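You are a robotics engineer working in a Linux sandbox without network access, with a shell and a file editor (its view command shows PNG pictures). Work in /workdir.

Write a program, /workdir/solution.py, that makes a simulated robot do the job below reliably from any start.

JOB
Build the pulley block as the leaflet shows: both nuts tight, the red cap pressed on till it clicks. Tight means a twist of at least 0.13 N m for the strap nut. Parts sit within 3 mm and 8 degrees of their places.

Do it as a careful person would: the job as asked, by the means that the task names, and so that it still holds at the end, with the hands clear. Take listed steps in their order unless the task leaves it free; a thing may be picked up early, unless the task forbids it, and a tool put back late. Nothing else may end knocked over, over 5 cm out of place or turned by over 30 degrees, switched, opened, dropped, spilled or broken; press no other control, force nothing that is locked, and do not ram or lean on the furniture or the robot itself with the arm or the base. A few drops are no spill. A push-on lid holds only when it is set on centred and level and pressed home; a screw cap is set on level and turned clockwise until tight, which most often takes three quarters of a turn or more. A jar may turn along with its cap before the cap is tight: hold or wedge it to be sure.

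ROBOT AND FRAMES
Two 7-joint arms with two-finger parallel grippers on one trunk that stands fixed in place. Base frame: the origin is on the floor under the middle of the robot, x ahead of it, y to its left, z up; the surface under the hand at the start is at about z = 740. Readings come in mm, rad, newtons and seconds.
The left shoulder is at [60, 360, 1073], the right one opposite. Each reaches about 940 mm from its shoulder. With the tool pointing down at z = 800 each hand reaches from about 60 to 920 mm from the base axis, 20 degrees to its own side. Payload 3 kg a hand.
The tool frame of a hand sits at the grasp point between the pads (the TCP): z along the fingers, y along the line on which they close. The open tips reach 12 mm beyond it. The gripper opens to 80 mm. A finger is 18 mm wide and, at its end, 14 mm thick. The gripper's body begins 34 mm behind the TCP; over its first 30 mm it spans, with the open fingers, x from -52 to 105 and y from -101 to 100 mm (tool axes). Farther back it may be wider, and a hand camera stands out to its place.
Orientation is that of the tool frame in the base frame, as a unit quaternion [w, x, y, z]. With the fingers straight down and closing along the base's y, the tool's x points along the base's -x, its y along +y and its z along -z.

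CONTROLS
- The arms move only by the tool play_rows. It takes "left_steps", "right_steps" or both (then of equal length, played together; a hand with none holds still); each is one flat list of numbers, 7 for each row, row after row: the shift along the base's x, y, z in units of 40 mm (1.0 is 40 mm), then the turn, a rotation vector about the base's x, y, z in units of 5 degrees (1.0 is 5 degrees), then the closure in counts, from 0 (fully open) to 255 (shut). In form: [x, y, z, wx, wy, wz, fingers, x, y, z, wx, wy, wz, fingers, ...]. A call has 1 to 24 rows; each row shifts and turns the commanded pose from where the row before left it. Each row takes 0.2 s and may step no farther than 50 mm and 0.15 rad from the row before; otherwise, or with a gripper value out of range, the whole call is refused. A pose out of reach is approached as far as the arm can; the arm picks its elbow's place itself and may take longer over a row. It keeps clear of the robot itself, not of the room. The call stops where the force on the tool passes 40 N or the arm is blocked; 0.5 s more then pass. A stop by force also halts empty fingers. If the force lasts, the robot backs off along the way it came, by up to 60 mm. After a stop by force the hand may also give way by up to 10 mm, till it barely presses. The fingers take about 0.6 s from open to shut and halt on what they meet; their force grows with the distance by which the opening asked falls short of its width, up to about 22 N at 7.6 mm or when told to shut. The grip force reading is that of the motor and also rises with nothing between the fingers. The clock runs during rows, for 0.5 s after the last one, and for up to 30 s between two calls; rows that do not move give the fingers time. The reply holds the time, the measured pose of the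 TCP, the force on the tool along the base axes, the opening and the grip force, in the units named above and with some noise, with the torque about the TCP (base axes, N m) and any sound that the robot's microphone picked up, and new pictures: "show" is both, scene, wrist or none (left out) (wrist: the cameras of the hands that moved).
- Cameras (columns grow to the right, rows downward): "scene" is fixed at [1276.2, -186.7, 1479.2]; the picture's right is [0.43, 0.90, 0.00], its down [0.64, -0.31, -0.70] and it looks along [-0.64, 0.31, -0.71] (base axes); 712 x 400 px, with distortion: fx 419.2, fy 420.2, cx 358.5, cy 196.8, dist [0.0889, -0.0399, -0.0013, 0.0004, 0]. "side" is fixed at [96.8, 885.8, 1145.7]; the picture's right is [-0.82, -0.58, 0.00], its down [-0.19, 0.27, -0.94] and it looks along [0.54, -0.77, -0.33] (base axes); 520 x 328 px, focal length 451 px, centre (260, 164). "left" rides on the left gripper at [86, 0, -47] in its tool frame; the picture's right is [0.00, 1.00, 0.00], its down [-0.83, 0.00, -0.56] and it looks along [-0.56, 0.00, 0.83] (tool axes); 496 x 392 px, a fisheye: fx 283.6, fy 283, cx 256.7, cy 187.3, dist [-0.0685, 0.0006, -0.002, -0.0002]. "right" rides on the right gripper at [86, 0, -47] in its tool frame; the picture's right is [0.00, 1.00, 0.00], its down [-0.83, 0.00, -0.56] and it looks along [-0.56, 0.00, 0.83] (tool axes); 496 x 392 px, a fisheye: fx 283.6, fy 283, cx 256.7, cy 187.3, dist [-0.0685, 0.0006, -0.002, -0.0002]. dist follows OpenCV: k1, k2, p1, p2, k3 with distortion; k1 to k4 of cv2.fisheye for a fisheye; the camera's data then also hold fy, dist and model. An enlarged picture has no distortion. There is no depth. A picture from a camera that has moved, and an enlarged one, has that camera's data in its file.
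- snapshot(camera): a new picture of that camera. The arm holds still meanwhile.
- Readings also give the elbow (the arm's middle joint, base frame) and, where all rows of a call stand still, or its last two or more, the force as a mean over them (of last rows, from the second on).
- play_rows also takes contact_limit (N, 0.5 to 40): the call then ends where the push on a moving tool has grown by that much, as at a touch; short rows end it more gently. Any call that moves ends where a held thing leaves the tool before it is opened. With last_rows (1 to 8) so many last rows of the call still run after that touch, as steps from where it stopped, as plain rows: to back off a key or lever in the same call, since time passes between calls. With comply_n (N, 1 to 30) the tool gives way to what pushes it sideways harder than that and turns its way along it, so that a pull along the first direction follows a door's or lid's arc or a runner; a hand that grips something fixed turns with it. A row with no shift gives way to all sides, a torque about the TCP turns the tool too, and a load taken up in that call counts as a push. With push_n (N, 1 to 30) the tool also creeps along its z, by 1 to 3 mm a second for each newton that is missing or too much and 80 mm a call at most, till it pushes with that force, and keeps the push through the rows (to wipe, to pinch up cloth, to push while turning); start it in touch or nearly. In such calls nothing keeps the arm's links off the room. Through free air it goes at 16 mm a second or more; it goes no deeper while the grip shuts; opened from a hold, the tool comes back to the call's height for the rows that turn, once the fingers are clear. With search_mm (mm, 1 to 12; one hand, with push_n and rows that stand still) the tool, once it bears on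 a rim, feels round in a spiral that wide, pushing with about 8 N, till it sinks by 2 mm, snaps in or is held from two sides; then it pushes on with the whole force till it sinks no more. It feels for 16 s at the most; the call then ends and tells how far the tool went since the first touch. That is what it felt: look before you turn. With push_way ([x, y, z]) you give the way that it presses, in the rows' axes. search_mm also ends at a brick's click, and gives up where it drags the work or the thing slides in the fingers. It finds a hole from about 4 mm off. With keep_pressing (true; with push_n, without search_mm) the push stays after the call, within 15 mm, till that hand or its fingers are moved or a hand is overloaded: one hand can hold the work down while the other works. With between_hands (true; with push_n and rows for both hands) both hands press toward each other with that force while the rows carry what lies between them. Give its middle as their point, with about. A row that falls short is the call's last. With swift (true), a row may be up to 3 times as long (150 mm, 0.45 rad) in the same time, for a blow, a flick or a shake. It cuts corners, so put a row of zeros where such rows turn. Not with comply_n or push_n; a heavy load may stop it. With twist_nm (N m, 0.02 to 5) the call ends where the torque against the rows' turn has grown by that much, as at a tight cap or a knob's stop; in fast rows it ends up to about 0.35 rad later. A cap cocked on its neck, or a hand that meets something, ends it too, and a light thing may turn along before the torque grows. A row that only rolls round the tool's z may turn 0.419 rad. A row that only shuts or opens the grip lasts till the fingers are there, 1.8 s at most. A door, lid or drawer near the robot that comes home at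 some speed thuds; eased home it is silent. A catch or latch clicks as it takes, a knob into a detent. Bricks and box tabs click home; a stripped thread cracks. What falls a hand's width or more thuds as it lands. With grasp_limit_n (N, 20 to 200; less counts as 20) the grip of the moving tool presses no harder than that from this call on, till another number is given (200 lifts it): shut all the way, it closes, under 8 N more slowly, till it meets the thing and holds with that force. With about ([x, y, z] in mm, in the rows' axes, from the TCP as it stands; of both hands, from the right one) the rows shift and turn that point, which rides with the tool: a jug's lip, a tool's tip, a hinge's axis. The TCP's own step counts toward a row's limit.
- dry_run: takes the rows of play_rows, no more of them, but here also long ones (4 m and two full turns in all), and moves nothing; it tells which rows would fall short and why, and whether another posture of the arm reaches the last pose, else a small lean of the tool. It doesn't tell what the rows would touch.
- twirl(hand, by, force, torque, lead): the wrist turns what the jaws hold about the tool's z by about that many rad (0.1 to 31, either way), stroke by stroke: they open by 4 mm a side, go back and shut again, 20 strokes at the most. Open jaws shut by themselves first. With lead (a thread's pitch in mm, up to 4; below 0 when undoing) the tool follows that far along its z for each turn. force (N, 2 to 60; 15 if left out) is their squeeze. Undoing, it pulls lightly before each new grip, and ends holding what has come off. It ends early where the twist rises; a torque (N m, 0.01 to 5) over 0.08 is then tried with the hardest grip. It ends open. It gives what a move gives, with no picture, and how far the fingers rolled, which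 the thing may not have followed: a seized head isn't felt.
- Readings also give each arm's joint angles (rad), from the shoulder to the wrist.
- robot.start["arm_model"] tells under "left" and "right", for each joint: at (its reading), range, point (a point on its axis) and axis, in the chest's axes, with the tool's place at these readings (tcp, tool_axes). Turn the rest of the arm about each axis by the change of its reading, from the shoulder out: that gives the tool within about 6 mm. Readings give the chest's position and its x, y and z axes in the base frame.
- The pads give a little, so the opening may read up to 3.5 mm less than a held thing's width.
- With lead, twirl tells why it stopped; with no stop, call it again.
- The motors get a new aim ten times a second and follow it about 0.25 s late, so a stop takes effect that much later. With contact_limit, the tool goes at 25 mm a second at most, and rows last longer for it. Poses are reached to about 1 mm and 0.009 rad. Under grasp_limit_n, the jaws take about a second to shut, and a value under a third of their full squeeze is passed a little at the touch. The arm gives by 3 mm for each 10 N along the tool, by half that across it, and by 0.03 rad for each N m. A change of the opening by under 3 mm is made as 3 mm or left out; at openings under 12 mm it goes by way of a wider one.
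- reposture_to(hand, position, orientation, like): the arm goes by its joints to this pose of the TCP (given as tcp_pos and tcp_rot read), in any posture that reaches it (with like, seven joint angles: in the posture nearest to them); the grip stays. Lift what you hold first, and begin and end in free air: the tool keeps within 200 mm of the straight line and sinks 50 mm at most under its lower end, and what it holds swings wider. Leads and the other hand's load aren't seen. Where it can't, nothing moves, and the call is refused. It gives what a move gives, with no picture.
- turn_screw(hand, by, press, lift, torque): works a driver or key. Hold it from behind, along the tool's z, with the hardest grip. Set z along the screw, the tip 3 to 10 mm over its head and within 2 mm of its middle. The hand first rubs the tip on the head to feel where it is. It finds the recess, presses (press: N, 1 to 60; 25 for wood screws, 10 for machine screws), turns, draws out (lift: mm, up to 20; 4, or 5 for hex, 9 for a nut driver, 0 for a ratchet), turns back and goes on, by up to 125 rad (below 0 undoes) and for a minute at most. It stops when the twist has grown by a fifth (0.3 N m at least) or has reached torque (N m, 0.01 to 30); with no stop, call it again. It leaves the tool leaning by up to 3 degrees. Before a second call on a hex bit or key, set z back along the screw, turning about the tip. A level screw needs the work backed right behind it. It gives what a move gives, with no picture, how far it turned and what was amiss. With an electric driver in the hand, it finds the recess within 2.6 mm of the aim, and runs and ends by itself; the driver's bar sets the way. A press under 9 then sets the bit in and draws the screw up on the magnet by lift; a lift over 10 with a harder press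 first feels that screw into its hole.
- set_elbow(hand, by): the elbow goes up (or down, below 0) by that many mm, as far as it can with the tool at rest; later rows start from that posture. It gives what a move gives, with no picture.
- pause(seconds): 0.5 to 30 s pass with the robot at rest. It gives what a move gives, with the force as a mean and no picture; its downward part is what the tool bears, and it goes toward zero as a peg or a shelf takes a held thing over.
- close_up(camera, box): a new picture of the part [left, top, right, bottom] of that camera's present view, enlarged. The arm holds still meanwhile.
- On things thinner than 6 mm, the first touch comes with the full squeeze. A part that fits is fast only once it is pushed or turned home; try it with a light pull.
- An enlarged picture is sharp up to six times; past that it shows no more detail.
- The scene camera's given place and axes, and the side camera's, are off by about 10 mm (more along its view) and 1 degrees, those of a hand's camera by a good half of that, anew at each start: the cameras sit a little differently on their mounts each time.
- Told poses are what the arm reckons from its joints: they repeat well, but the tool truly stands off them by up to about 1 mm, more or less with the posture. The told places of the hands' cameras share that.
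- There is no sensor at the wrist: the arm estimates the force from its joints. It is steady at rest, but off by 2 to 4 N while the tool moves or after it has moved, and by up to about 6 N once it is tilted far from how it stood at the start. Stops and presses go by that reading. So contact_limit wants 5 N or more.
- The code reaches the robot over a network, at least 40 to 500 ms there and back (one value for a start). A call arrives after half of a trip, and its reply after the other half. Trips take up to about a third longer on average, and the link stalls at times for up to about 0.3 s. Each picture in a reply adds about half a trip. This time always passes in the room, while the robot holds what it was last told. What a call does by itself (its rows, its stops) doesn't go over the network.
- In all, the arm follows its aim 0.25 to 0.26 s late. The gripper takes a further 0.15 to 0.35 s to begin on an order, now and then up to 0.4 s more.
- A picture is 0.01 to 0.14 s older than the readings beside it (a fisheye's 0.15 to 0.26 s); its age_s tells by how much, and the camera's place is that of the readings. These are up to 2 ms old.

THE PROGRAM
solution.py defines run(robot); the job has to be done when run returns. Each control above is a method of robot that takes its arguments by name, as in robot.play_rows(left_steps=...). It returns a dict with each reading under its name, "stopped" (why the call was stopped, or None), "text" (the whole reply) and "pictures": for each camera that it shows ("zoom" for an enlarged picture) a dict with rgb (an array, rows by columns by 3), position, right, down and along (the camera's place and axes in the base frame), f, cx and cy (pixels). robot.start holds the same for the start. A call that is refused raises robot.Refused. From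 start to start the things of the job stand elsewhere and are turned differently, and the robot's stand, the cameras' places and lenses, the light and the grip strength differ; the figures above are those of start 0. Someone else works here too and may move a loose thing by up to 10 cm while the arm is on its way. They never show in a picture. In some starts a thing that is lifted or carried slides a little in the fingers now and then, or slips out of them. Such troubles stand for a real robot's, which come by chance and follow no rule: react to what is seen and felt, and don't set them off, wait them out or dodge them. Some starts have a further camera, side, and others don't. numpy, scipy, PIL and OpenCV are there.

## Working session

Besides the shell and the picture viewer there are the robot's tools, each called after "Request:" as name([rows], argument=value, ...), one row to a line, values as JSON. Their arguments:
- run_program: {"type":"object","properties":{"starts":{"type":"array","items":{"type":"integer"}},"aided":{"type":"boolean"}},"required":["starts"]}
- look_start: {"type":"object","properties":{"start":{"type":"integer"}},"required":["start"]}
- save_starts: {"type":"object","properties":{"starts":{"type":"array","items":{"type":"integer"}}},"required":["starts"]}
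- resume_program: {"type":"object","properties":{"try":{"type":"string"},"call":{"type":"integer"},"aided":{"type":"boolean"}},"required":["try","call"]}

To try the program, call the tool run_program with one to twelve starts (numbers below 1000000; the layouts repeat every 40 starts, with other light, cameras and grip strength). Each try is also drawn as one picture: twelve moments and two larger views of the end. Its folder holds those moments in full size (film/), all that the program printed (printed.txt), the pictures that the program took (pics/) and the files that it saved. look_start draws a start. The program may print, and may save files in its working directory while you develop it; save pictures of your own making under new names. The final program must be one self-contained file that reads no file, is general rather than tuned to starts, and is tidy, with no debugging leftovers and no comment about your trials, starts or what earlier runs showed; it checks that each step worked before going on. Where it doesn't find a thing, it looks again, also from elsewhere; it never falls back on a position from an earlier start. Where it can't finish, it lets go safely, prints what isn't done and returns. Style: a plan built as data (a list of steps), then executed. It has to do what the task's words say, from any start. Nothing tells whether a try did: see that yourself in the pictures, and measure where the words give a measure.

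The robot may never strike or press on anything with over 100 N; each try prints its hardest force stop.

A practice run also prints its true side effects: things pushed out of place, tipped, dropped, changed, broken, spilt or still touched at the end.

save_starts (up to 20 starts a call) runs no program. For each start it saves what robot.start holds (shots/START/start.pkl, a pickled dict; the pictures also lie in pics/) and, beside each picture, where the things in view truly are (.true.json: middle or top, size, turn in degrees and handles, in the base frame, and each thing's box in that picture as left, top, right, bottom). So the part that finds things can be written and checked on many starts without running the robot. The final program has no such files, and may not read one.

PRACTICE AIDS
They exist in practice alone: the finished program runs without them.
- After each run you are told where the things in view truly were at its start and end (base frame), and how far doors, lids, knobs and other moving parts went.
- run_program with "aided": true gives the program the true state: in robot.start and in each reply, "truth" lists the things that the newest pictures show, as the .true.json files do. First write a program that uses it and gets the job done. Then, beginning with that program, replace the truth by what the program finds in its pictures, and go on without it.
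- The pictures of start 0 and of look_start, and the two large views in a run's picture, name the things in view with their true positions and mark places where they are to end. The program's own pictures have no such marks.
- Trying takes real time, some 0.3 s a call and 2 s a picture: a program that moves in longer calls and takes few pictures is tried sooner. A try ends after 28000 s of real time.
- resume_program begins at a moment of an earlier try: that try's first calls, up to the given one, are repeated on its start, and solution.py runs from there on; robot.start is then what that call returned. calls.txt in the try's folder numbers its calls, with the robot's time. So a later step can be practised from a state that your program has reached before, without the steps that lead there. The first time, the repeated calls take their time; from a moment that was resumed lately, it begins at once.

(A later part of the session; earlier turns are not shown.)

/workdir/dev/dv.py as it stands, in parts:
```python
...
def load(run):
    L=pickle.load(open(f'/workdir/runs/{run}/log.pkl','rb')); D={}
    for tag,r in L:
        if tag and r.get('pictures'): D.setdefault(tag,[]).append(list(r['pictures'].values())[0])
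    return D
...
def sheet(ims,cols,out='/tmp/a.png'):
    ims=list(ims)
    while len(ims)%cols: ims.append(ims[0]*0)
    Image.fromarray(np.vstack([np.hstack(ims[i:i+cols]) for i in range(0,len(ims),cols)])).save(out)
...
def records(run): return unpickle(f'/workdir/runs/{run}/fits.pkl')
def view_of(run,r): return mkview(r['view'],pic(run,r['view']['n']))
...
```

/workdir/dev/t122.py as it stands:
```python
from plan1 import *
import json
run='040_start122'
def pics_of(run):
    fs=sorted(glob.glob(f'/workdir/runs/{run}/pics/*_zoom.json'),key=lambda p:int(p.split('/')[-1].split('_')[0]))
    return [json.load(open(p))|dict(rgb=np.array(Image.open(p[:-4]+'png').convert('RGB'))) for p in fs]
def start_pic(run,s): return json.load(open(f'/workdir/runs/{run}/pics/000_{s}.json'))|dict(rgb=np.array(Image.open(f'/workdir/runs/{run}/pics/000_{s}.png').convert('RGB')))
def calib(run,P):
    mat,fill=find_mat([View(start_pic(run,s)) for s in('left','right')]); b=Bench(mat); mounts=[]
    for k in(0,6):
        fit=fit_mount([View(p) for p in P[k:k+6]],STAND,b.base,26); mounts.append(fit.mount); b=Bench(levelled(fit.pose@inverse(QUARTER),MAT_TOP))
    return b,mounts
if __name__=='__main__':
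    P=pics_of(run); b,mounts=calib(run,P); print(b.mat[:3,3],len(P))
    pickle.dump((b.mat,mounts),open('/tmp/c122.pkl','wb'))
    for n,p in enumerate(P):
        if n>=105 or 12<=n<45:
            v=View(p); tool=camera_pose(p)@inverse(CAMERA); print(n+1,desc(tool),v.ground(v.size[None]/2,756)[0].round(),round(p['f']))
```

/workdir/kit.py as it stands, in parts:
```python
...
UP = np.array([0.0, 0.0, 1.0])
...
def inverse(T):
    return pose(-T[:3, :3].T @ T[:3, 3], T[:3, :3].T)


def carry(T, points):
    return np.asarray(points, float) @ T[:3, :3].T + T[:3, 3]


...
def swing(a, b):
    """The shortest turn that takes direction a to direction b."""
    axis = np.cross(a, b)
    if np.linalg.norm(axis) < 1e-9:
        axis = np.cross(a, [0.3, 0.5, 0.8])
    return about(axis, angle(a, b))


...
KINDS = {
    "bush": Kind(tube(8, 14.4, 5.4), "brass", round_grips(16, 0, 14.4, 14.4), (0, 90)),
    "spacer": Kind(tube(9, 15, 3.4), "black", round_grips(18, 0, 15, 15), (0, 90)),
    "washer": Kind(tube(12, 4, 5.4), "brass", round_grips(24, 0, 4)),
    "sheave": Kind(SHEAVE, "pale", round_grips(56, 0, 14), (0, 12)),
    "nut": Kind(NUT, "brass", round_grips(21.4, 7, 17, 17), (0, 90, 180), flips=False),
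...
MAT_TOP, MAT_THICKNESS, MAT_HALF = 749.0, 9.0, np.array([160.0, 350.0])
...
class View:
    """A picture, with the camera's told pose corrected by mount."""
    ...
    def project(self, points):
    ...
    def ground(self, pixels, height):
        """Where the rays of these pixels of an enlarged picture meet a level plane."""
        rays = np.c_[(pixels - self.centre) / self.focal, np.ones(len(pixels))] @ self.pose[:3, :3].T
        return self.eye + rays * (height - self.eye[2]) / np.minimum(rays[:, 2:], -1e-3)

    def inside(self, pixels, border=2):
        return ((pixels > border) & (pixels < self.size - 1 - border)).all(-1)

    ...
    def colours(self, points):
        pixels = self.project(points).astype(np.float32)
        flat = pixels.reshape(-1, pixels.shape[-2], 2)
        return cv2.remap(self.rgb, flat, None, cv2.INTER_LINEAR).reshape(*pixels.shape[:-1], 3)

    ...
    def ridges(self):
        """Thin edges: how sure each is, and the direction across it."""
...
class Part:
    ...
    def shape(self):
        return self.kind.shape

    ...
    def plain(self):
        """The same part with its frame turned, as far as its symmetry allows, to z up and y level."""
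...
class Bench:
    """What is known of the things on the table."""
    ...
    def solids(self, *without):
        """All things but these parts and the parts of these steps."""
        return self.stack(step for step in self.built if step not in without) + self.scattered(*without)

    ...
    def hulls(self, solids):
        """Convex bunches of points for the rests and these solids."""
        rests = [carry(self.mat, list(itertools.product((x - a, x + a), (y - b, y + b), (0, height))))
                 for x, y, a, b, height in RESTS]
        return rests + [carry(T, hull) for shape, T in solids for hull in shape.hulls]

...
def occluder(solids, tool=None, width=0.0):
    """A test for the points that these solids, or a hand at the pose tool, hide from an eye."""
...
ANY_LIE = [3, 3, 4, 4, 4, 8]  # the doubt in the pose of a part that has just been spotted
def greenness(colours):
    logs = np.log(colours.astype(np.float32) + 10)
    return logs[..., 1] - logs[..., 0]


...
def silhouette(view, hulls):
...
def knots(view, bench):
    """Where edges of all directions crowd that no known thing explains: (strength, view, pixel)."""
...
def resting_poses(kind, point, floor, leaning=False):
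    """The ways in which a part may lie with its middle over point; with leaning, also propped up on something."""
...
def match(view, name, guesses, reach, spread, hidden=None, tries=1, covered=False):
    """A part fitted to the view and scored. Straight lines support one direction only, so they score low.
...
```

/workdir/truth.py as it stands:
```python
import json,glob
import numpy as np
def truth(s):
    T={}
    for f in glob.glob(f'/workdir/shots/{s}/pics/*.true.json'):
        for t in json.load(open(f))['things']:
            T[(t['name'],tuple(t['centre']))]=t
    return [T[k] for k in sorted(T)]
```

View /tmp/a.png

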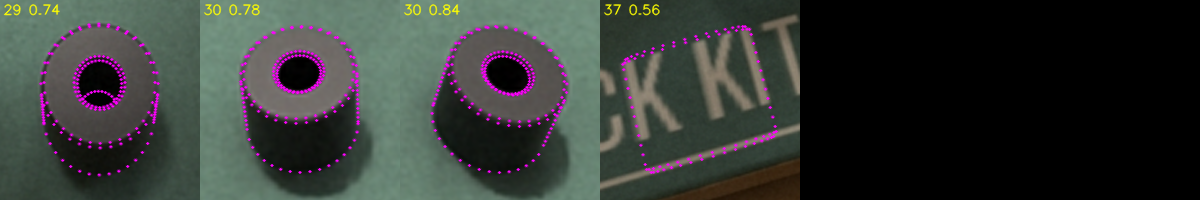

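```bash
cd /workdir && cat > dev/t122c.py <<'EOF'
from t122 import *
import kit
P=pics_of(run); mat,mounts=pickle.load(open('/tmp/c122.pkl','rb')); b=Bench(mat)
ims=[]
for n in(28,29):
    view=View(P[n-1],mounts[0])
    scale = view.scale(view.ground(view.size[None] / 2, MAT_TOP)[0])
    sure, way = view.ridges()
    bare = cv2.erode(np.uint8(cv2.GaussianBlur(greenness(view.rgb), (0, 0), 1) > 0.1), np.ones((5, 5))) > 0
    s2 = sure * ((sure > 0.35) & ~bare & ~silhouette(view, b.hulls(b.solids())))
    spread = cv2.GaussianBlur(np.dstack([s2, s2 * np.cos(2 * way), s2 * np.sin(2 * way)]), (0, 0), 5 * scale)
    crowd = scale * (spread[..., 0] - np.hypot(spread[..., 1], spread[..., 2]))
    im=view.rgb.copy(); im[s2>0]=(255,0,255)
    for s,_,px in knots(view,b): cv2.putText(im,'%.2f'%s,tuple(px),0,.5,(255,255,0),1); print(n,round(s,2),view.ground(px[None],756)[0].round())
    ims.append(cv2.resize(im,(800,640)))
sheet(ims,2)
EOF
./py dev/t122c.py; sed -n 75,249p src/d_vision.py
```

```text
28 0.11 [696. 352. 756.]
28 0.23 [735. 264. 756.]
28 0.2 [763. 344. 756.]
28 0.13 [807. 211. 756.]
29 0.22 [558. 302. 756.]
29 0.07 [594. 223. 756.]
29 0.09 [600. 232. 756.]
29 0.06 [660. 398. 756.]
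29 0.15 [660. 357. 756.]
29 0.09 [666. 387. 756.]
29 0.17 [676. 299. 756.]
29 0.06 [741. 231. 756.]
29 0.07 [745. 289. 756.]
29 0.08 [756. 343. 756.]
        power = np.hypot(tensor[..., 1], tensor[..., 2])
        way = np.arctan2(tensor[..., 2], tensor[..., 1]) / 2
        grid = np.dstack(np.meshgrid(*(np.arange(n, dtype=np.float32) for n in self.size)))
        step = np.dstack([np.cos(way), np.sin(way)])
        sure = power / (power + 1)
        for sign in (1, -1):
            sure *= power >= cv2.remap(power, grid + sign * step, None, cv2.INTER_LINEAR)
        return sure, way

    def edge_maps(self, shrink):
        """For each direction, how near an edge of that direction is (0 to 255), at 1 / shrink of the resolution."""
        if self.layers is None:
            sure, way = self.ridges()
            self.layers = [(255 * sure * np.cos(way - k * np.pi / BINS) ** 12).astype(np.uint8) for k in range(BINS)]
        maps = [cv2.dilate(layer, np.ones((shrink, shrink), np.uint8))[::shrink, ::shrink] for layer in self.layers]
        return np.array([np.maximum(layer, cv2.dilate(layer, np.ones((3, 3), np.uint8)) // 3 * 2) for layer in maps])


def model_edges(view, shape, T, hidden=None):
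    """The model's edge points that this view should show, with their pixels and the normals there."""
    points, tangents = shape.edges(carry(inverse(T), view.eye))
    points, tangents = carry(T, points), tangents @ T[:3, :3].T
    if hidden is not None:
        keep = ~hidden(view.eye, points)
        points, tangents = points[keep], tangents[keep]
    pixels = view.project(points)
    along = unit(view.project(points + 0.01 * tangents) - pixels)
    return points, pixels, np.c_[-along[:, 1], along[:, 0]]


def spot(view, shape, guesses, reach, hidden=None, grain=0.4):
    """Slides the model's edges over the picture, up to reach from each guess; (score, pose), the best first."""
    scale = view.scale(carry(guesses[0], shape.middle))
    shrink = max(1, int(round(grain * scale)))
    far = int(np.ceil(reach * scale / shrink))
    pad = 2 * far + 1
    maps = np.pad(view.edge_maps(shrink), ((0, 0), (pad, pad), (pad, pad)))
    windows = np.lib.stride_tricks.sliding_window_view(maps, (pad, pad), (1, 2))
    found = []
    for T in guesses:
        _, pixels, normals = model_edges(view, shape, T, hidden)
        if len(pixels) < 12:
            continue
        some = np.linspace(0, len(pixels) - 1, min(len(pixels), 160)).astype(int)
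        corner = np.round(pixels[some] / shrink).astype(int) + pad - far
        corner = np.clip(corner, 0, np.array(windows.shape[2:0:-1]) - 1)
        bins = np.round(np.arctan2(normals[some, 1], normals[some, 0]) / np.pi * BINS).astype(int) % BINS
        score = windows[bins, corner[:, 1], corner[:, 0]].sum(0, np.uint16) / (255 * len(some))
        row, column = np.unravel_index(score.argmax(), score.shape)
        found.append((float(score.max()), T, (np.array([column, row]) - far) * shrink))
    return sorted(found, key=lambda item: -item[0])


def slid(view, T, point, shift, normal=UP):
    """T moved across normal so that the picture of point moves by shift."""
    target = view.project(point) + shift
    moved = np.array(point, float)
    for _ in range(3):
        rates = np.vstack([view.rates(moved[None])[0], normal])
        moved += np.linalg.solve(rates, np.r_[target - view.project(moved), 0])
    return shifted(T, moved - point)


def crests(view, pixels, normals, reach):
    """Offsets along each normal, and how surely a like-turned edge lies at each."""
    steps = np.arange(-reach, reach + 1, dtype=float)
    line = (pixels[:, None] + normals[:, None] * steps[:, None]).astype(np.float32)
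    tensor = cv2.remap(view.gradients(), line, None, cv2.INTER_LINEAR)
    doubled = np.c_[normals[:, 0] ** 2 - normals[:, 1] ** 2, 2 * normals[:, 0] * normals[:, 1]]
    aligned = np.maximum((tensor[..., 1:] * doubled[:, None]).sum(-1), 0)
    height = np.sqrt(aligned)
    before, here, after = height[:, :-2], height[:, 1:-1], height[:, 2:]
    power = aligned[:, 1:-1]
    sure = ((here > before) & (here >= after)) * power / (power + 1) * (power / (tensor[:, 1:-1, 0] + 1e-6)) ** 2
    return steps[1:-1] + np.clip(0.5 * (after - before) / (2 * here - before - after + 1e-9), -0.5, 0.5), sure


@dataclass
class Fit:
    """A pose, with the pixels of the model's edge points, the directions across them and how surely each is shown."""
    pose: np.ndarray
    edges: np.ndarray = field(default_factory=lambda: np.zeros((1, 4)))
    scale: float = 1.0
    mount: np.ndarray = None

    @property
    def support(self):
        return self.edges[:, 3].mean()

    @property
    def weakest(self):
        """The support in the direction that has least."""
        shares = np.cos(self.edges[:, 2] - np.arange(BINS)[:, None] * np.pi / BINS) ** 4
        return (shares @ self.edges[:, 3] / shares.sum(1)).min()

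    @property
    def evidence(self):
        """How much of the picture's edges the pose explains; model edges that lie together count once."""
        pixels = self.edges[:, :2]
        crowding = KDTree(pixels).query_ball_point(pixels, 1.2 * self.scale, return_length=True)
        return ((self.edges[:, 3] - 0.25) / crowding).sum()


def best_founded(fits):
    return max(fits, key=lambda fit: fit.evidence)


def fit_edges(views, shape, T, spread, shifts=None, hidden=None, mount_spread=None, widths=(0.7, 0.5, 0.35, 0.25)):
    """Fits the pose to the edges in the views.

    spread is the doubt in T (three lengths, three angles in degrees, about the shape's middle). Each view may sit
    a little off, as the arm's told pose does; with mount_spread the camera's mount is fitted as well.
    """
    start = centre = T @ pose(shape.middle)
    to_origin = pose(-shape.middle)
    shifts = np.zeros((len(views), 2)) if shifts is None else np.array(shifts, float)
    scales = [view.scale(centre[:3, 3]) for view in views]
    mount = first_mount = inverse(views[0].told) @ views[0].pose
    to_radians = np.repeat([1, np.pi / 180], 3)
    doubt = np.r_[spread * to_radians, (mount_spread or [1e-4] * 6) * to_radians, np.repeat(scales, 2) * 0.12]
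    finest = [max(0.1, 0.9 / scale) for scale in scales]
    for width in [*widths, 0.17, 0.12, 0, 0, 0]:
        error = np.r_[offset_from(start, centre), offset_from(first_mount, mount), shifts.ravel()]
        normal_matrix, pull = np.diag(doubt ** -2.0), -error / doubt ** 2
        edges = []
        for k, (view, scale) in enumerate(zip(views, scales)):
            points, pixels, normals = model_edges(view, shape, centre @ to_origin, hidden)
            pixels = pixels + shifts[k]
            keep = view.inside(pixels)
            if keep.sum() < 8:
                return Fit(T)
            points, pixels, normals = points[keep], pixels[keep], normals[keep]
            sigma = max(width, finest[k]) * scale
            offsets, sure = crests(view, pixels, normals, int(3 * sigma) + 2)
            weights = sure * np.exp(-0.5 * (offsets / sigma) ** 2)
            total = weights.sum(1)
            target = (weights * offsets).sum(1) / (total + 1e-9)
            shown = (sure * np.exp(-0.125 * (offsets / sigma) ** 2)).max(1)
            edges.append(np.c_[pixels, np.arctan2(normals[:, 1], normals[:, 0]), shown])
            rate = np.einsum("nij,ni->nj", view.rates(points), normals)
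            rows = np.zeros((len(points), len(doubt)))
            rows[:, :6] = np.c_[rate, np.cross(points - centre[:3, 3], rate)]
            rows[:, 6:12] = -np.c_[rate @ view.told[:3, :3], np.cross(points - view.eye, rate) @ view.told[:3, :3]]
            rows[:, 12 + 2 * k:14 + 2 * k] = normals
            weight = total / (total + 0.15) / (1.5 * sigma) ** 2
            normal_matrix += rows.T @ (rows * weight[:, None])
            pull += rows.T @ (weight * target)
        step = np.linalg.solve(normal_matrix, pull)
        centre = twisted(centre, step[:6])
        shifts += step[12:].reshape(-1, 2)
        if mount_spread:
            mount = twisted(mount, step[6:12])
            for view in views:
                view.pose = view.told @ mount
    return Fit(centre @ to_origin, np.vstack(edges), scales[0], mount)


def fit_mount(views, shape, T, reach):
    """Fits the camera's mount to views from several sides of one fixed thing, whose height is known."""
    middle, seen = carry(T, shape.middle), []
    for view in views:
        sight = unit(middle - view.eye)
        guesses = [shifted(T, depth * sight) for depth in np.arange(-reach, reach + 1, 6)]
        _, guess, shift = spot(view, shape, guesses, reach, grain=1.2)[0]
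        seen.append(carry(slid(view, guess, carry(guess, shape.middle), shift, sight), shape.middle) - middle)
    rows = np.vstack([np.c_[np.eye(3), -view.pose[:3, :3]] for view in views] + [np.diag([0, 0, 9, 0.2, 0.2, 0.2])])
    solved = np.linalg.lstsq(rows, np.r_[np.ravel(seen), np.zeros(6)], rcond=None)[0]
    T = shifted(T, solved[:3] * [1, 1, 0])
    for view in views:
        view.pose = view.pose @ pose(solved[3:])
    shifts = [spot(view, shape, [T], 4, grain=0.8)[0][2] for view in views]
    return fit_edges(views, shape, T, [5, 5, 0.08, 0.3, 0.3, 2], shifts, mount_spread=[5, 5, 5, 0.7, 0.7, 0.7],
                     widths=(1.5, 1.5, 1, 1, 0.7, 0.5, 0.35, 0.25))
```

View /tmp/a.png

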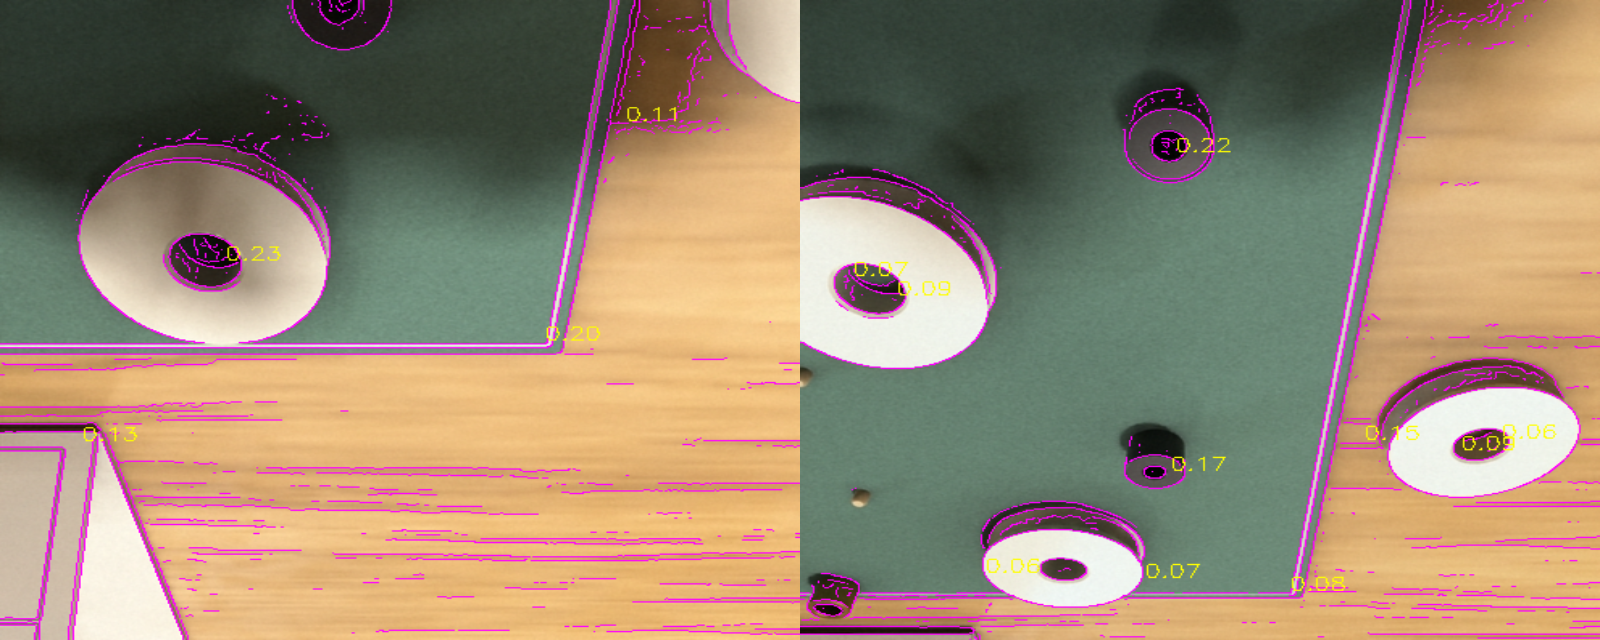

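```bash
cd /workdir && nproc && cat > dev/green.py <<'EOF'
from plan1 import *
import os,kit
from multiprocessing import Pool
SH={n:k.shape for n,k in KINDS.items()}|{n:getattr(kit,n) for n in('PINS','TIPS','FOOT','JIG','MAT','STAND','PLATES')}
def one(run):
    out=[]; best={}
    for r in records(run):
        if r['ctx'] in('examine','identify','inspect') and r['shape'] in KINDS and KINDS[r['shape']].colour in('black','pale'):
            s=r.get('score',r.get('support'))
            k=(r['view']['n'],r['shape'],r['ctx'],tuple(np.round(r['pose'][:2,3]/30)) if r['ctx']=='identify' else 0)
            if s>0.5 and s>best.get(k,(0,))[0]: best[k]=(s,r)
    for s,r in best.values():
        try: v=view_of(run,r)
        except Exception: continue
        p=Part(r['shape'],r['pose'])
        inner = carry(p.pose, p.shape.skin + 0.12 * (p.shape.middle - p.shape.skin))
        h=r.get('hidden')
        if h: inner=inner[~occluder([(SH[n],T) for n,T in h[0]],h[1],h[2])(v.eye,inner)]
        inner=inner[v.inside(v.project(inner))]
        if len(inner)<5: continue
        c=v.colours(inner[None])[0]; g=greenness(c)
        out.append((run,r['view']['n'],r['ctx'],p.name,s,p.plain().tilt,np.median(g),np.percentile(g,75),np.percentile(greenness(cv2.blur(v.rgb,(5,5)))[::4,::4],85),r['pose'],np.median(c,0)))
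    return out
if __name__=='__main__':
    runs=[os.path.basename(os.path.dirname(p)) for p in glob.glob('/workdir/runs/03[3-9]_*/fits.pkl')]
    R=sum(Pool(4).map(one,runs),[]); pickle.dump(R,open('/tmp/green.pkl','wb'))
    for n in sorted({r[3] for r in R}):
      for ctx in('identify','examine','inspect'):
        X=[r for r in R if r[3]==n and r[2]==ctx]
        if X: print(n,ctx,len(X),'median g',np.percentile([r[6] for r in X],[50,90,99,100]),'mat',np.percentile([r[8] for r in X],[1,10,50,90]))
    for r in sorted(R,key=lambda r:-r[6])[:24]: print(r[:4],'%.2f t%.0f g %.2f %.2f mat %.2f'%r[4:9],r[10])
EOF
time ./py dev/green.py
```

```text
2
large eye identify 28 median g [-0.03  0.05  0.13  0.13] mat [0.14 0.15 0.18 0.22]
large eye examine 43 median g [-0.07 -0.    0.02  0.03] mat [0.15 0.16 0.19 0.23]
large eye inspect 44 median g [-0.12 -0.08 -0.04 -0.02] mat [0.13 0.17 0.19 0.23]
sheave identify 122 median g [-0.02  0.    0.06  0.11] mat [-0.23 -0.2   0.15  0.22]
sheave examine 80 median g [-0.12 -0.08  0.04  0.06] mat [-0.18 -0.1   0.16  0.21]
sheave inspect 77 median g [-0.06 -0.01  0.06  0.08] mat [0.06 0.14 0.18 0.22]
small eye identify 30 median g [-0.04  0.01  0.03  0.03] mat [0.09 0.14 0.18 0.23]
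small eye examine 32 median g [-0.07 -0.    0.01  0.01] mat [0.09 0.15 0.18 0.23]
small eye inspect 68 median g [-0.12 -0.06 -0.02  0.01] mat [0.07 0.15 0.18 0.23]
spacer identify 126 median g [-0.07  0.06  0.14  0.15] mat [-0.28 -0.18  0.17  0.22]
spacer examine 118 median g [-0.1  -0.04  0.08  0.1 ] mat [-0.34 -0.22  0.16  0.21]
spacer inspect 96 median g [-0.13 -0.08  0.05  0.05] mat [-0.07 -0.    0.14  0.2 ]
strap identify 34 median g [-0.09 -0.05 -0.02 -0.02] mat [0.07 0.15 0.18 0.22]
strap examine 62 median g [-0.06  0.02  0.21  0.22] mat [0.13 0.16 0.18 0.23]
strap inspect 25 median g [-0.08 -0.02 -0.01 -0.  ] mat [0.14 0.16 0.18 0.23]
('035_start50', 9, 'examine', 'strap') 0.85 t1 g 0.22 0.23 mat 0.24 [103. 132. 125.]
('035_start50', 5, 'examine', 'strap') 0.79 t0 g 0.20 0.22 mat 0.23 [ 80.  101.   95.5]
('036_start63', 13, 'identify', 'spacer') 0.52 t90 g 0.15 0.16 mat -0.26 [ 95. 112.  92.]
('036_start63', 101, 'identify', 'spacer') 0.53 t90 g 0.14 0.17 mat 0.18 [103. 124. 103.]
('039_start79', 30, 'identify', 'spacer') 0.53 t90 g 0.14 0.14 mat 0.14 [100. 116.  88.]
('039_start94', 13, 'identify', 'spacer') 0.52 t90 g 0.13 0.14 mat -0.23 [ 93. 108.  91.]
('039_start92', 25, 'identify', 'large eye') 0.51 t3 g 0.13 0.19 mat 0.21 [ 92.  101.5  95. ]
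('036_start59', 37, 'identify', 'spacer') 0.52 t90 g 0.12 0.16 mat 0.18 [62.5 74.5 62. ]
('039_start75', 30, 'identify', 'large eye') 0.52 t1 g 0.12 0.15 mat 0.15 [130.5 154.  120. ]
('036_start68', 31, 'identify', 'sheave') 0.72 t0 g 0.11 0.11 mat -0.06 [216. 242. 245.]
('036_start68', 109, 'identify', 'spacer') 0.76 t0 g 0.11 0.24 mat 0.34 [49.5 53.5 56.5]
('039_start75', 25, 'identify', 'large eye') 0.54 t2 g 0.11 0.15 mat 0.16 [136. 155. 121.]
('036_start63', 30, 'identify', 'spacer') 0.62 t90 g 0.10 0.14 mat 0.17 [84.  91.5 73.5]
('039_start94', 30, 'identify', 'spacer') 0.51 t90 g 0.10 0.15 mat 0.22 [60.5 67.  54. ]
('036_start68', 115, 'examine', 'spacer') 0.72 t0 g 0.10 0.22 mat 0.34 [40.5 46.  47.5]
('036_start68', 28, 'identify', 'spacer') 0.73 t0 g 0.09 0.21 mat 0.31 [86.  94.5 98. ]
('036_start68', 29, 'identify', 'spacer') 0.77 t0 g 0.09 0.21 mat 0.34 [53. 52. 52.]
('036_start68', 106, 'examine', 'spacer') 0.74 t0 g 0.08 0.10 mat 0.33 [47.  51.5 53. ]
('036_start68', 103, 'inspect', 'sheave') 0.80 t0 g 0.08 0.09 mat 0.34 [218. 237. 234.]
('036_start68', 29, 'identify', 'spacer') 0.71 t0 g 0.08 0.14 mat 0.34 [ 97.  104.5 109.5]
('039_start94', 47, 'identify', 'spacer') 0.59 t90 g 0.08 0.18 mat 0.22 [ 93.  101.5  86.5]
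('036_start64', 30, 'identify', 'spacer') 0.82 t0 g 0.07 0.16 mat 0.22 [24.5 29.  24. ]
('036_start68', 26, 'identify', 'sheave') 0.75 t0 g 0.07 0.07 mat 0.34 [238. 255. 255.]
('036_start68', 66, 'examine', 'sheave') 0.72 t0 g 0.06 0.10 mat 0.07 [179.5 190.5 187. ]
real	0m8.768s
user	0m13.672s
sys	0m2.327s
```

```bash
cd /workdir && cat > dev/green2.py <<'EOF'
from t122 import *
import os,kit
from multiprocessing import Pool
SH={n:k.shape for n,k in KINDS.items()}|{n:getattr(kit,n) for n in('PINS','TIPS','FOOT','JIG','MAT','STAND','PLATES')}
def feat(v,p,h=None):
    inner = carry(p.pose, p.shape.skin + 0.12 * (p.shape.middle - p.shape.skin))
    core = carry(p.pose, p.shape.skin + 0.4 * (p.shape.middle - p.shape.skin))
    if h:
        o=occluder([(SH[n],T) for n,T in h[0]],h[1],h[2]); k=~o(v.eye,inner); inner=inner[k]; core=core[k]
    if len(inner)<5: return None
    across = swing(UP, p.middle - v.eye)[:, :2].T; t=np.linspace(0,6.28,60)
    ring=p.middle+1.3*p.shape.radius*np.c_[np.cos(t),np.sin(t)]@across
    g,gc,go=(greenness(v.colours(x[None])[0]) for x in(inner,core,ring))
    m=np.percentile(go,75)
    return np.median(g),np.percentile(g,75),np.median(gc),np.percentile(gc,75),m
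def one(run):
    out=[]; best={}; mat=None
    for r in records(run):
        mat=r.get('mat',mat)
        if r['ctx'] in('examine','identify','inspect') and r['shape']=='spacer' and mat is not None:
            s=r.get('score',r.get('support'))
            k=(r['view']['n'],r['shape'],r['ctx'],tuple(np.round(r['pose'][:2,3]/30)) if r['ctx']=='identify' else 0)
            if s>0.42 and s>best.get(k,(0,))[0]: best[k]=(s,r,mat)
    for s,r,mat in best.values():
        try: v=view_of(run,r)
        except Exception: continue
        p=Part(r['shape'],r['pose']); F=feat(v,p,r.get('hidden'))
        if F: out.append((run,r['view']['n'],r['ctx'],s,p.plain().tilt,carry(inverse(mat),p.middle),F))
    return out
if __name__=='__main__':
    runs=[os.path.basename(os.path.dirname(p)) for p in glob.glob('/workdir/runs/03[0-9]_*/fits.pkl')]
    R=sum(Pool(2).map(one,runs),[])
    P=pics_of(run); mat,mounts=pickle.load(open('/tmp/c122.pkl','rb')); b=Bench(mat)
    for n in [37]+list(range(111,211,2)):
        v=View(P[n-1],mounts[0])
        if v.focal[0]>1000: pts=[v.ground(v.size[None]/2,756)[0]]
        else: pts=[np.array([463,y,756.]) for y in(255,285,315,338)]
        for pt in pts:
            if not v.inside(v.project(pt)): continue
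            p=match(v,'spacer',resting_poses(KINDS['spacer'],pt,749,True),12,ANY_LIE,None,3)
            if p.score>.42: R.append((run,n,'x',p.score,p.plain().tilt,carry(inverse(mat),p.middle),feat(v,p)))
    pickle.dump(R,open('/tmp/green.pkl','wb'))
EOF
time ./py dev/green2.py; cat > dev/green3.py <<'EOF'
from dv import *
R=pickle.load(open('/tmp/green.pkl','rb'))
let=lambda r:r[5][0]<-135 and 235<r[5][1]<355
A=[r for r in R if let(r)]; B=[r for r in R if not let(r) and r[3]>0.6]; C=[r for r in R if not let(r) and r[3]<=0.6]
print(len(A),len(B),len(C))
print('phantom scores',np.percentile([r[3] for r in A],[50,75,90,100]),'x',np.percentile([r[5][0] for r in A],[0,50,100]),'y',np.percentile([r[5][1] for r in A],[0,50,100]))
for k,name in enumerate(['med','q75','coremed','core75']):
    print(name,'phantom',np.percentile([r[6][k]/max(r[6][4],.12) for r in A],[0,5,25,50]),'real',np.percentile([r[6][k]/max(r[6][4],.12) for r in B],[50,90,99,100]))
for r in sorted(B,key=lambda r:-r[6][3]/max(r[6][4],.12))[:8]+C[:40]: print(r[:3],'%.2f t%.0f'%r[3:5],r[5].round(),np.round(r[6],2))
print(sum(r[4]>30 for r in B))
for r in B:
    if r[4]>30: print('lying',r[:3],'%.2f t%.0f'%r[3:5],r[5].round(),np.round(r[6],2))
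EOF
./py dev/green3.py
```

```text
48 316 15
phantom scores [0.54 0.59 0.62 0.67] x [-155.43 -150.63 -146.29] y [251.39 285.94 339.76]
med phantom [-0.07  0.12  0.37  0.63] real [-0.82 -0.16  0.31  0.45]
q75 phantom [0.54 0.87 0.9  0.97] real [-0.39  0.45  0.68  0.73]
coremed phantom [-0.79  0.25  0.6   0.79] real [-0.67 -0.24  0.34  0.64]
core75 phantom [-0.19  0.88  0.93  0.98] real [-0.45  0.21  0.69  0.77]
('036_start68', 50, 'inspect') 0.65 t0 [-0. 45. 19.] [ 0.05  0.09  0.08  0.09 -0.32]
('036_start68', 114, 'inspect') 0.62 t0 [ 0. 43. 63.] [ 0.05  0.08  0.08  0.09 -0.35]
('036_start64', 30, 'identify') 0.82 t0 [-81. 223.   7.] [ 0.07  0.16 -0.01  0.16  0.22]
('036_start68', 55, 'inspect') 0.64 t0 [  0. -45.  19.] [0.05 0.08 0.07 0.09 0.06]
('039_start94', 26, 'identify') 0.81 t0 [ 53. 235.   7.] [ 0.02  0.14 -0.03  0.12  0.21]
('036_start68', 33, 'identify') 0.82 t0 [ 98. 394.  -2.] [ 0.02  0.06  0.04  0.06 -0.11]
('036_start61', 25, 'identify') 0.76 t0 [-43. 227.   7.] [0.06 0.12 0.01 0.1  0.18]
('036_start63', 29, 'identify') 0.80 t0 [ 73. 237.   7.] [-0.02  0.1  -0.07  0.09  0.17]
('036_start63', 18, 'identify') 0.49 t90 [-149. -331.    9.] [0.13 0.15 0.14 0.15 0.14]
('036_start63', 13, 'identify') 0.52 t90 [-149. -341.    9.] [0.15 0.16 0.16 0.16 0.15]
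('039_start94', 13, 'identify') 0.52 t90 [-150. -341.    9.] [0.13 0.14 0.14 0.15 0.13]
('036_start68', 104, 'examine') 0.60 t1 [125. 331.   8.] [0.04 0.05 0.03 0.06 0.31]
('036_start68', 105, 'examine') 0.59 t1 [125. 331.   8.] [0.05 0.11 0.03 0.06 0.31]
('036_start68', 119, 'inspect') 0.58 t1 [  1. -46.  63.] [0.   0.08 0.08 0.1  0.09]
('036_start65', 117, 'inspect') 0.60 t1 [ 1. 44. 63.] [-0.15 -0.07 -0.09 -0.06 -0.32]
('036_start65', 122, 'inspect') 0.59 t1 [  0. -44.  63.] [-0.13 -0.08 -0.09 -0.06 -0.05]
('039_start79', 4, 'identify') 0.44 t8 [104.  43.   9.] [0.   0.1  0.   0.11 0.14]
('036_start64', 16, 'identify') 0.50 t84 [ 201. -197.    0.] [-0.08 -0.07 -0.08 -0.07 -0.07]
('036_start70', 29, 'identify') 0.59 t90 [ 62. 366.   0.] [-0.19 -0.08 -0.12 -0.06 -0.19]
('036_start70', 35, 'identify') 0.51 t90 [ 63. 367.  -0.] [-0.14 -0.07 -0.13 -0.07  0.  ]
('036_start70', 112, 'examine') 0.59 t90 [ 63. 367.  -1.] [-0.13 -0.1  -0.1  -0.07 -0.26]
('039_start72', 29, 'identify') 0.57 t90 [  8. 367.  -0.] [-0.16 -0.06 -0.09 -0.05 -0.21]
('039_start72', 29, 'identify') 0.58 t90 [ 97. 371.  -0.] [-0.21 -0.09 -0.14 -0.05 -0.24]
19
lying ('036_start58', 104, 'identify') 0.60 t90 [-83. 300.   9.] [-0.11 -0.05 -0.11 -0.09  0.14]
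lying ('036_start58', 105, 'examine') 0.65 t90 [-83. 300.   9.] [-0.14 -0.12 -0.14 -0.12  0.13]
lying ('036_start58', 115, 'examine') 0.67 t90 [-82. 300.   8.] [-0.15 -0.11 -0.15 -0.14  0.13]
lying ('036_start63', 31, 'identify') 0.62 t90 [-75. 376.  -0.] [-0.16 -0.11 -0.11 -0.09 -0.26]
lying ('036_start63', 29, 'identify') 0.67 t90 [-75. 376.   0.] [-0.18 -0.12 -0.14 -0.11  0.  ]
lying ('036_start63', 99, 'identify') 0.68 t90 [-75. 375.  -0.] [-0.23 -0.2  -0.2  -0.16 -0.25]
lying ('036_start63', 117, 'examine') 0.76 t90 [-75. 376.  -0.] [-0.12 -0.1  -0.09 -0.09 -0.26]
lying ('039_start62', 29, 'identify') 0.60 t90 [ 54. 370.   0.] [-0.18 -0.11 -0.14 -0.1  -0.25]
lying ('039_start62', 103, 'examine') 0.77 t90 [ 55. 370.   1.] [-0.14 -0.1  -0.1  -0.09 -0.24]
lying ('039_start66', 32, 'identify') 0.71 t90 [ 31. 371.  -0.] [-0.33 -0.22 -0.26 -0.2  -0.37]
lying ('039_start66', 30, 'identify') 0.62 t90 [-142.  374.   -0.] [-0.26 -0.2  -0.22 -0.19 -0.34]
lying ('039_start66', 110, 'examine') 0.76 t90 [ 31. 371.   0.] [-0.23 -0.2  -0.2  -0.19 -0.36]
lying ('039_start66', 117, 'examine') 0.75 t90 [-141.  374.   -0.] [-0.22 -0.2  -0.2  -0.19 -0.36]
lying ('036_start70', 113, 'examine') 0.67 t90 [ 63. 366.  -0.] [-0.17 -0.13 -0.13 -0.1  -0.26]
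lying ('039_start72', 28, 'identify') 0.61 t90 [ 99. 372.  -0.] [-0.15 -0.08 -0.09 -0.06 -0.22]
lying ('039_start72', 97, 'examine') 0.73 t90 [  9. 367.   0.] [-0.08 -0.05 -0.05 -0.05 -0.23]
lying ('039_start72', 104, 'examine') 0.76 t90 [100. 372.   0.] [-0.1  -0.06 -0.06 -0.05 -0.22]
lying ('039_start73', 29, 'identify') 0.66 t90 [-16. 364.   0.] [-0.11 -0.06 -0.07 -0.05 -0.19]
lying ('039_start73', 106, 'examine') 0.62 t90 [-15. 365.  -0.] [-0.13 -0.1  -0.11 -0.09 -0.25]
real	0m16.886s
user	0m18.189s
sys	0m0.829s
```

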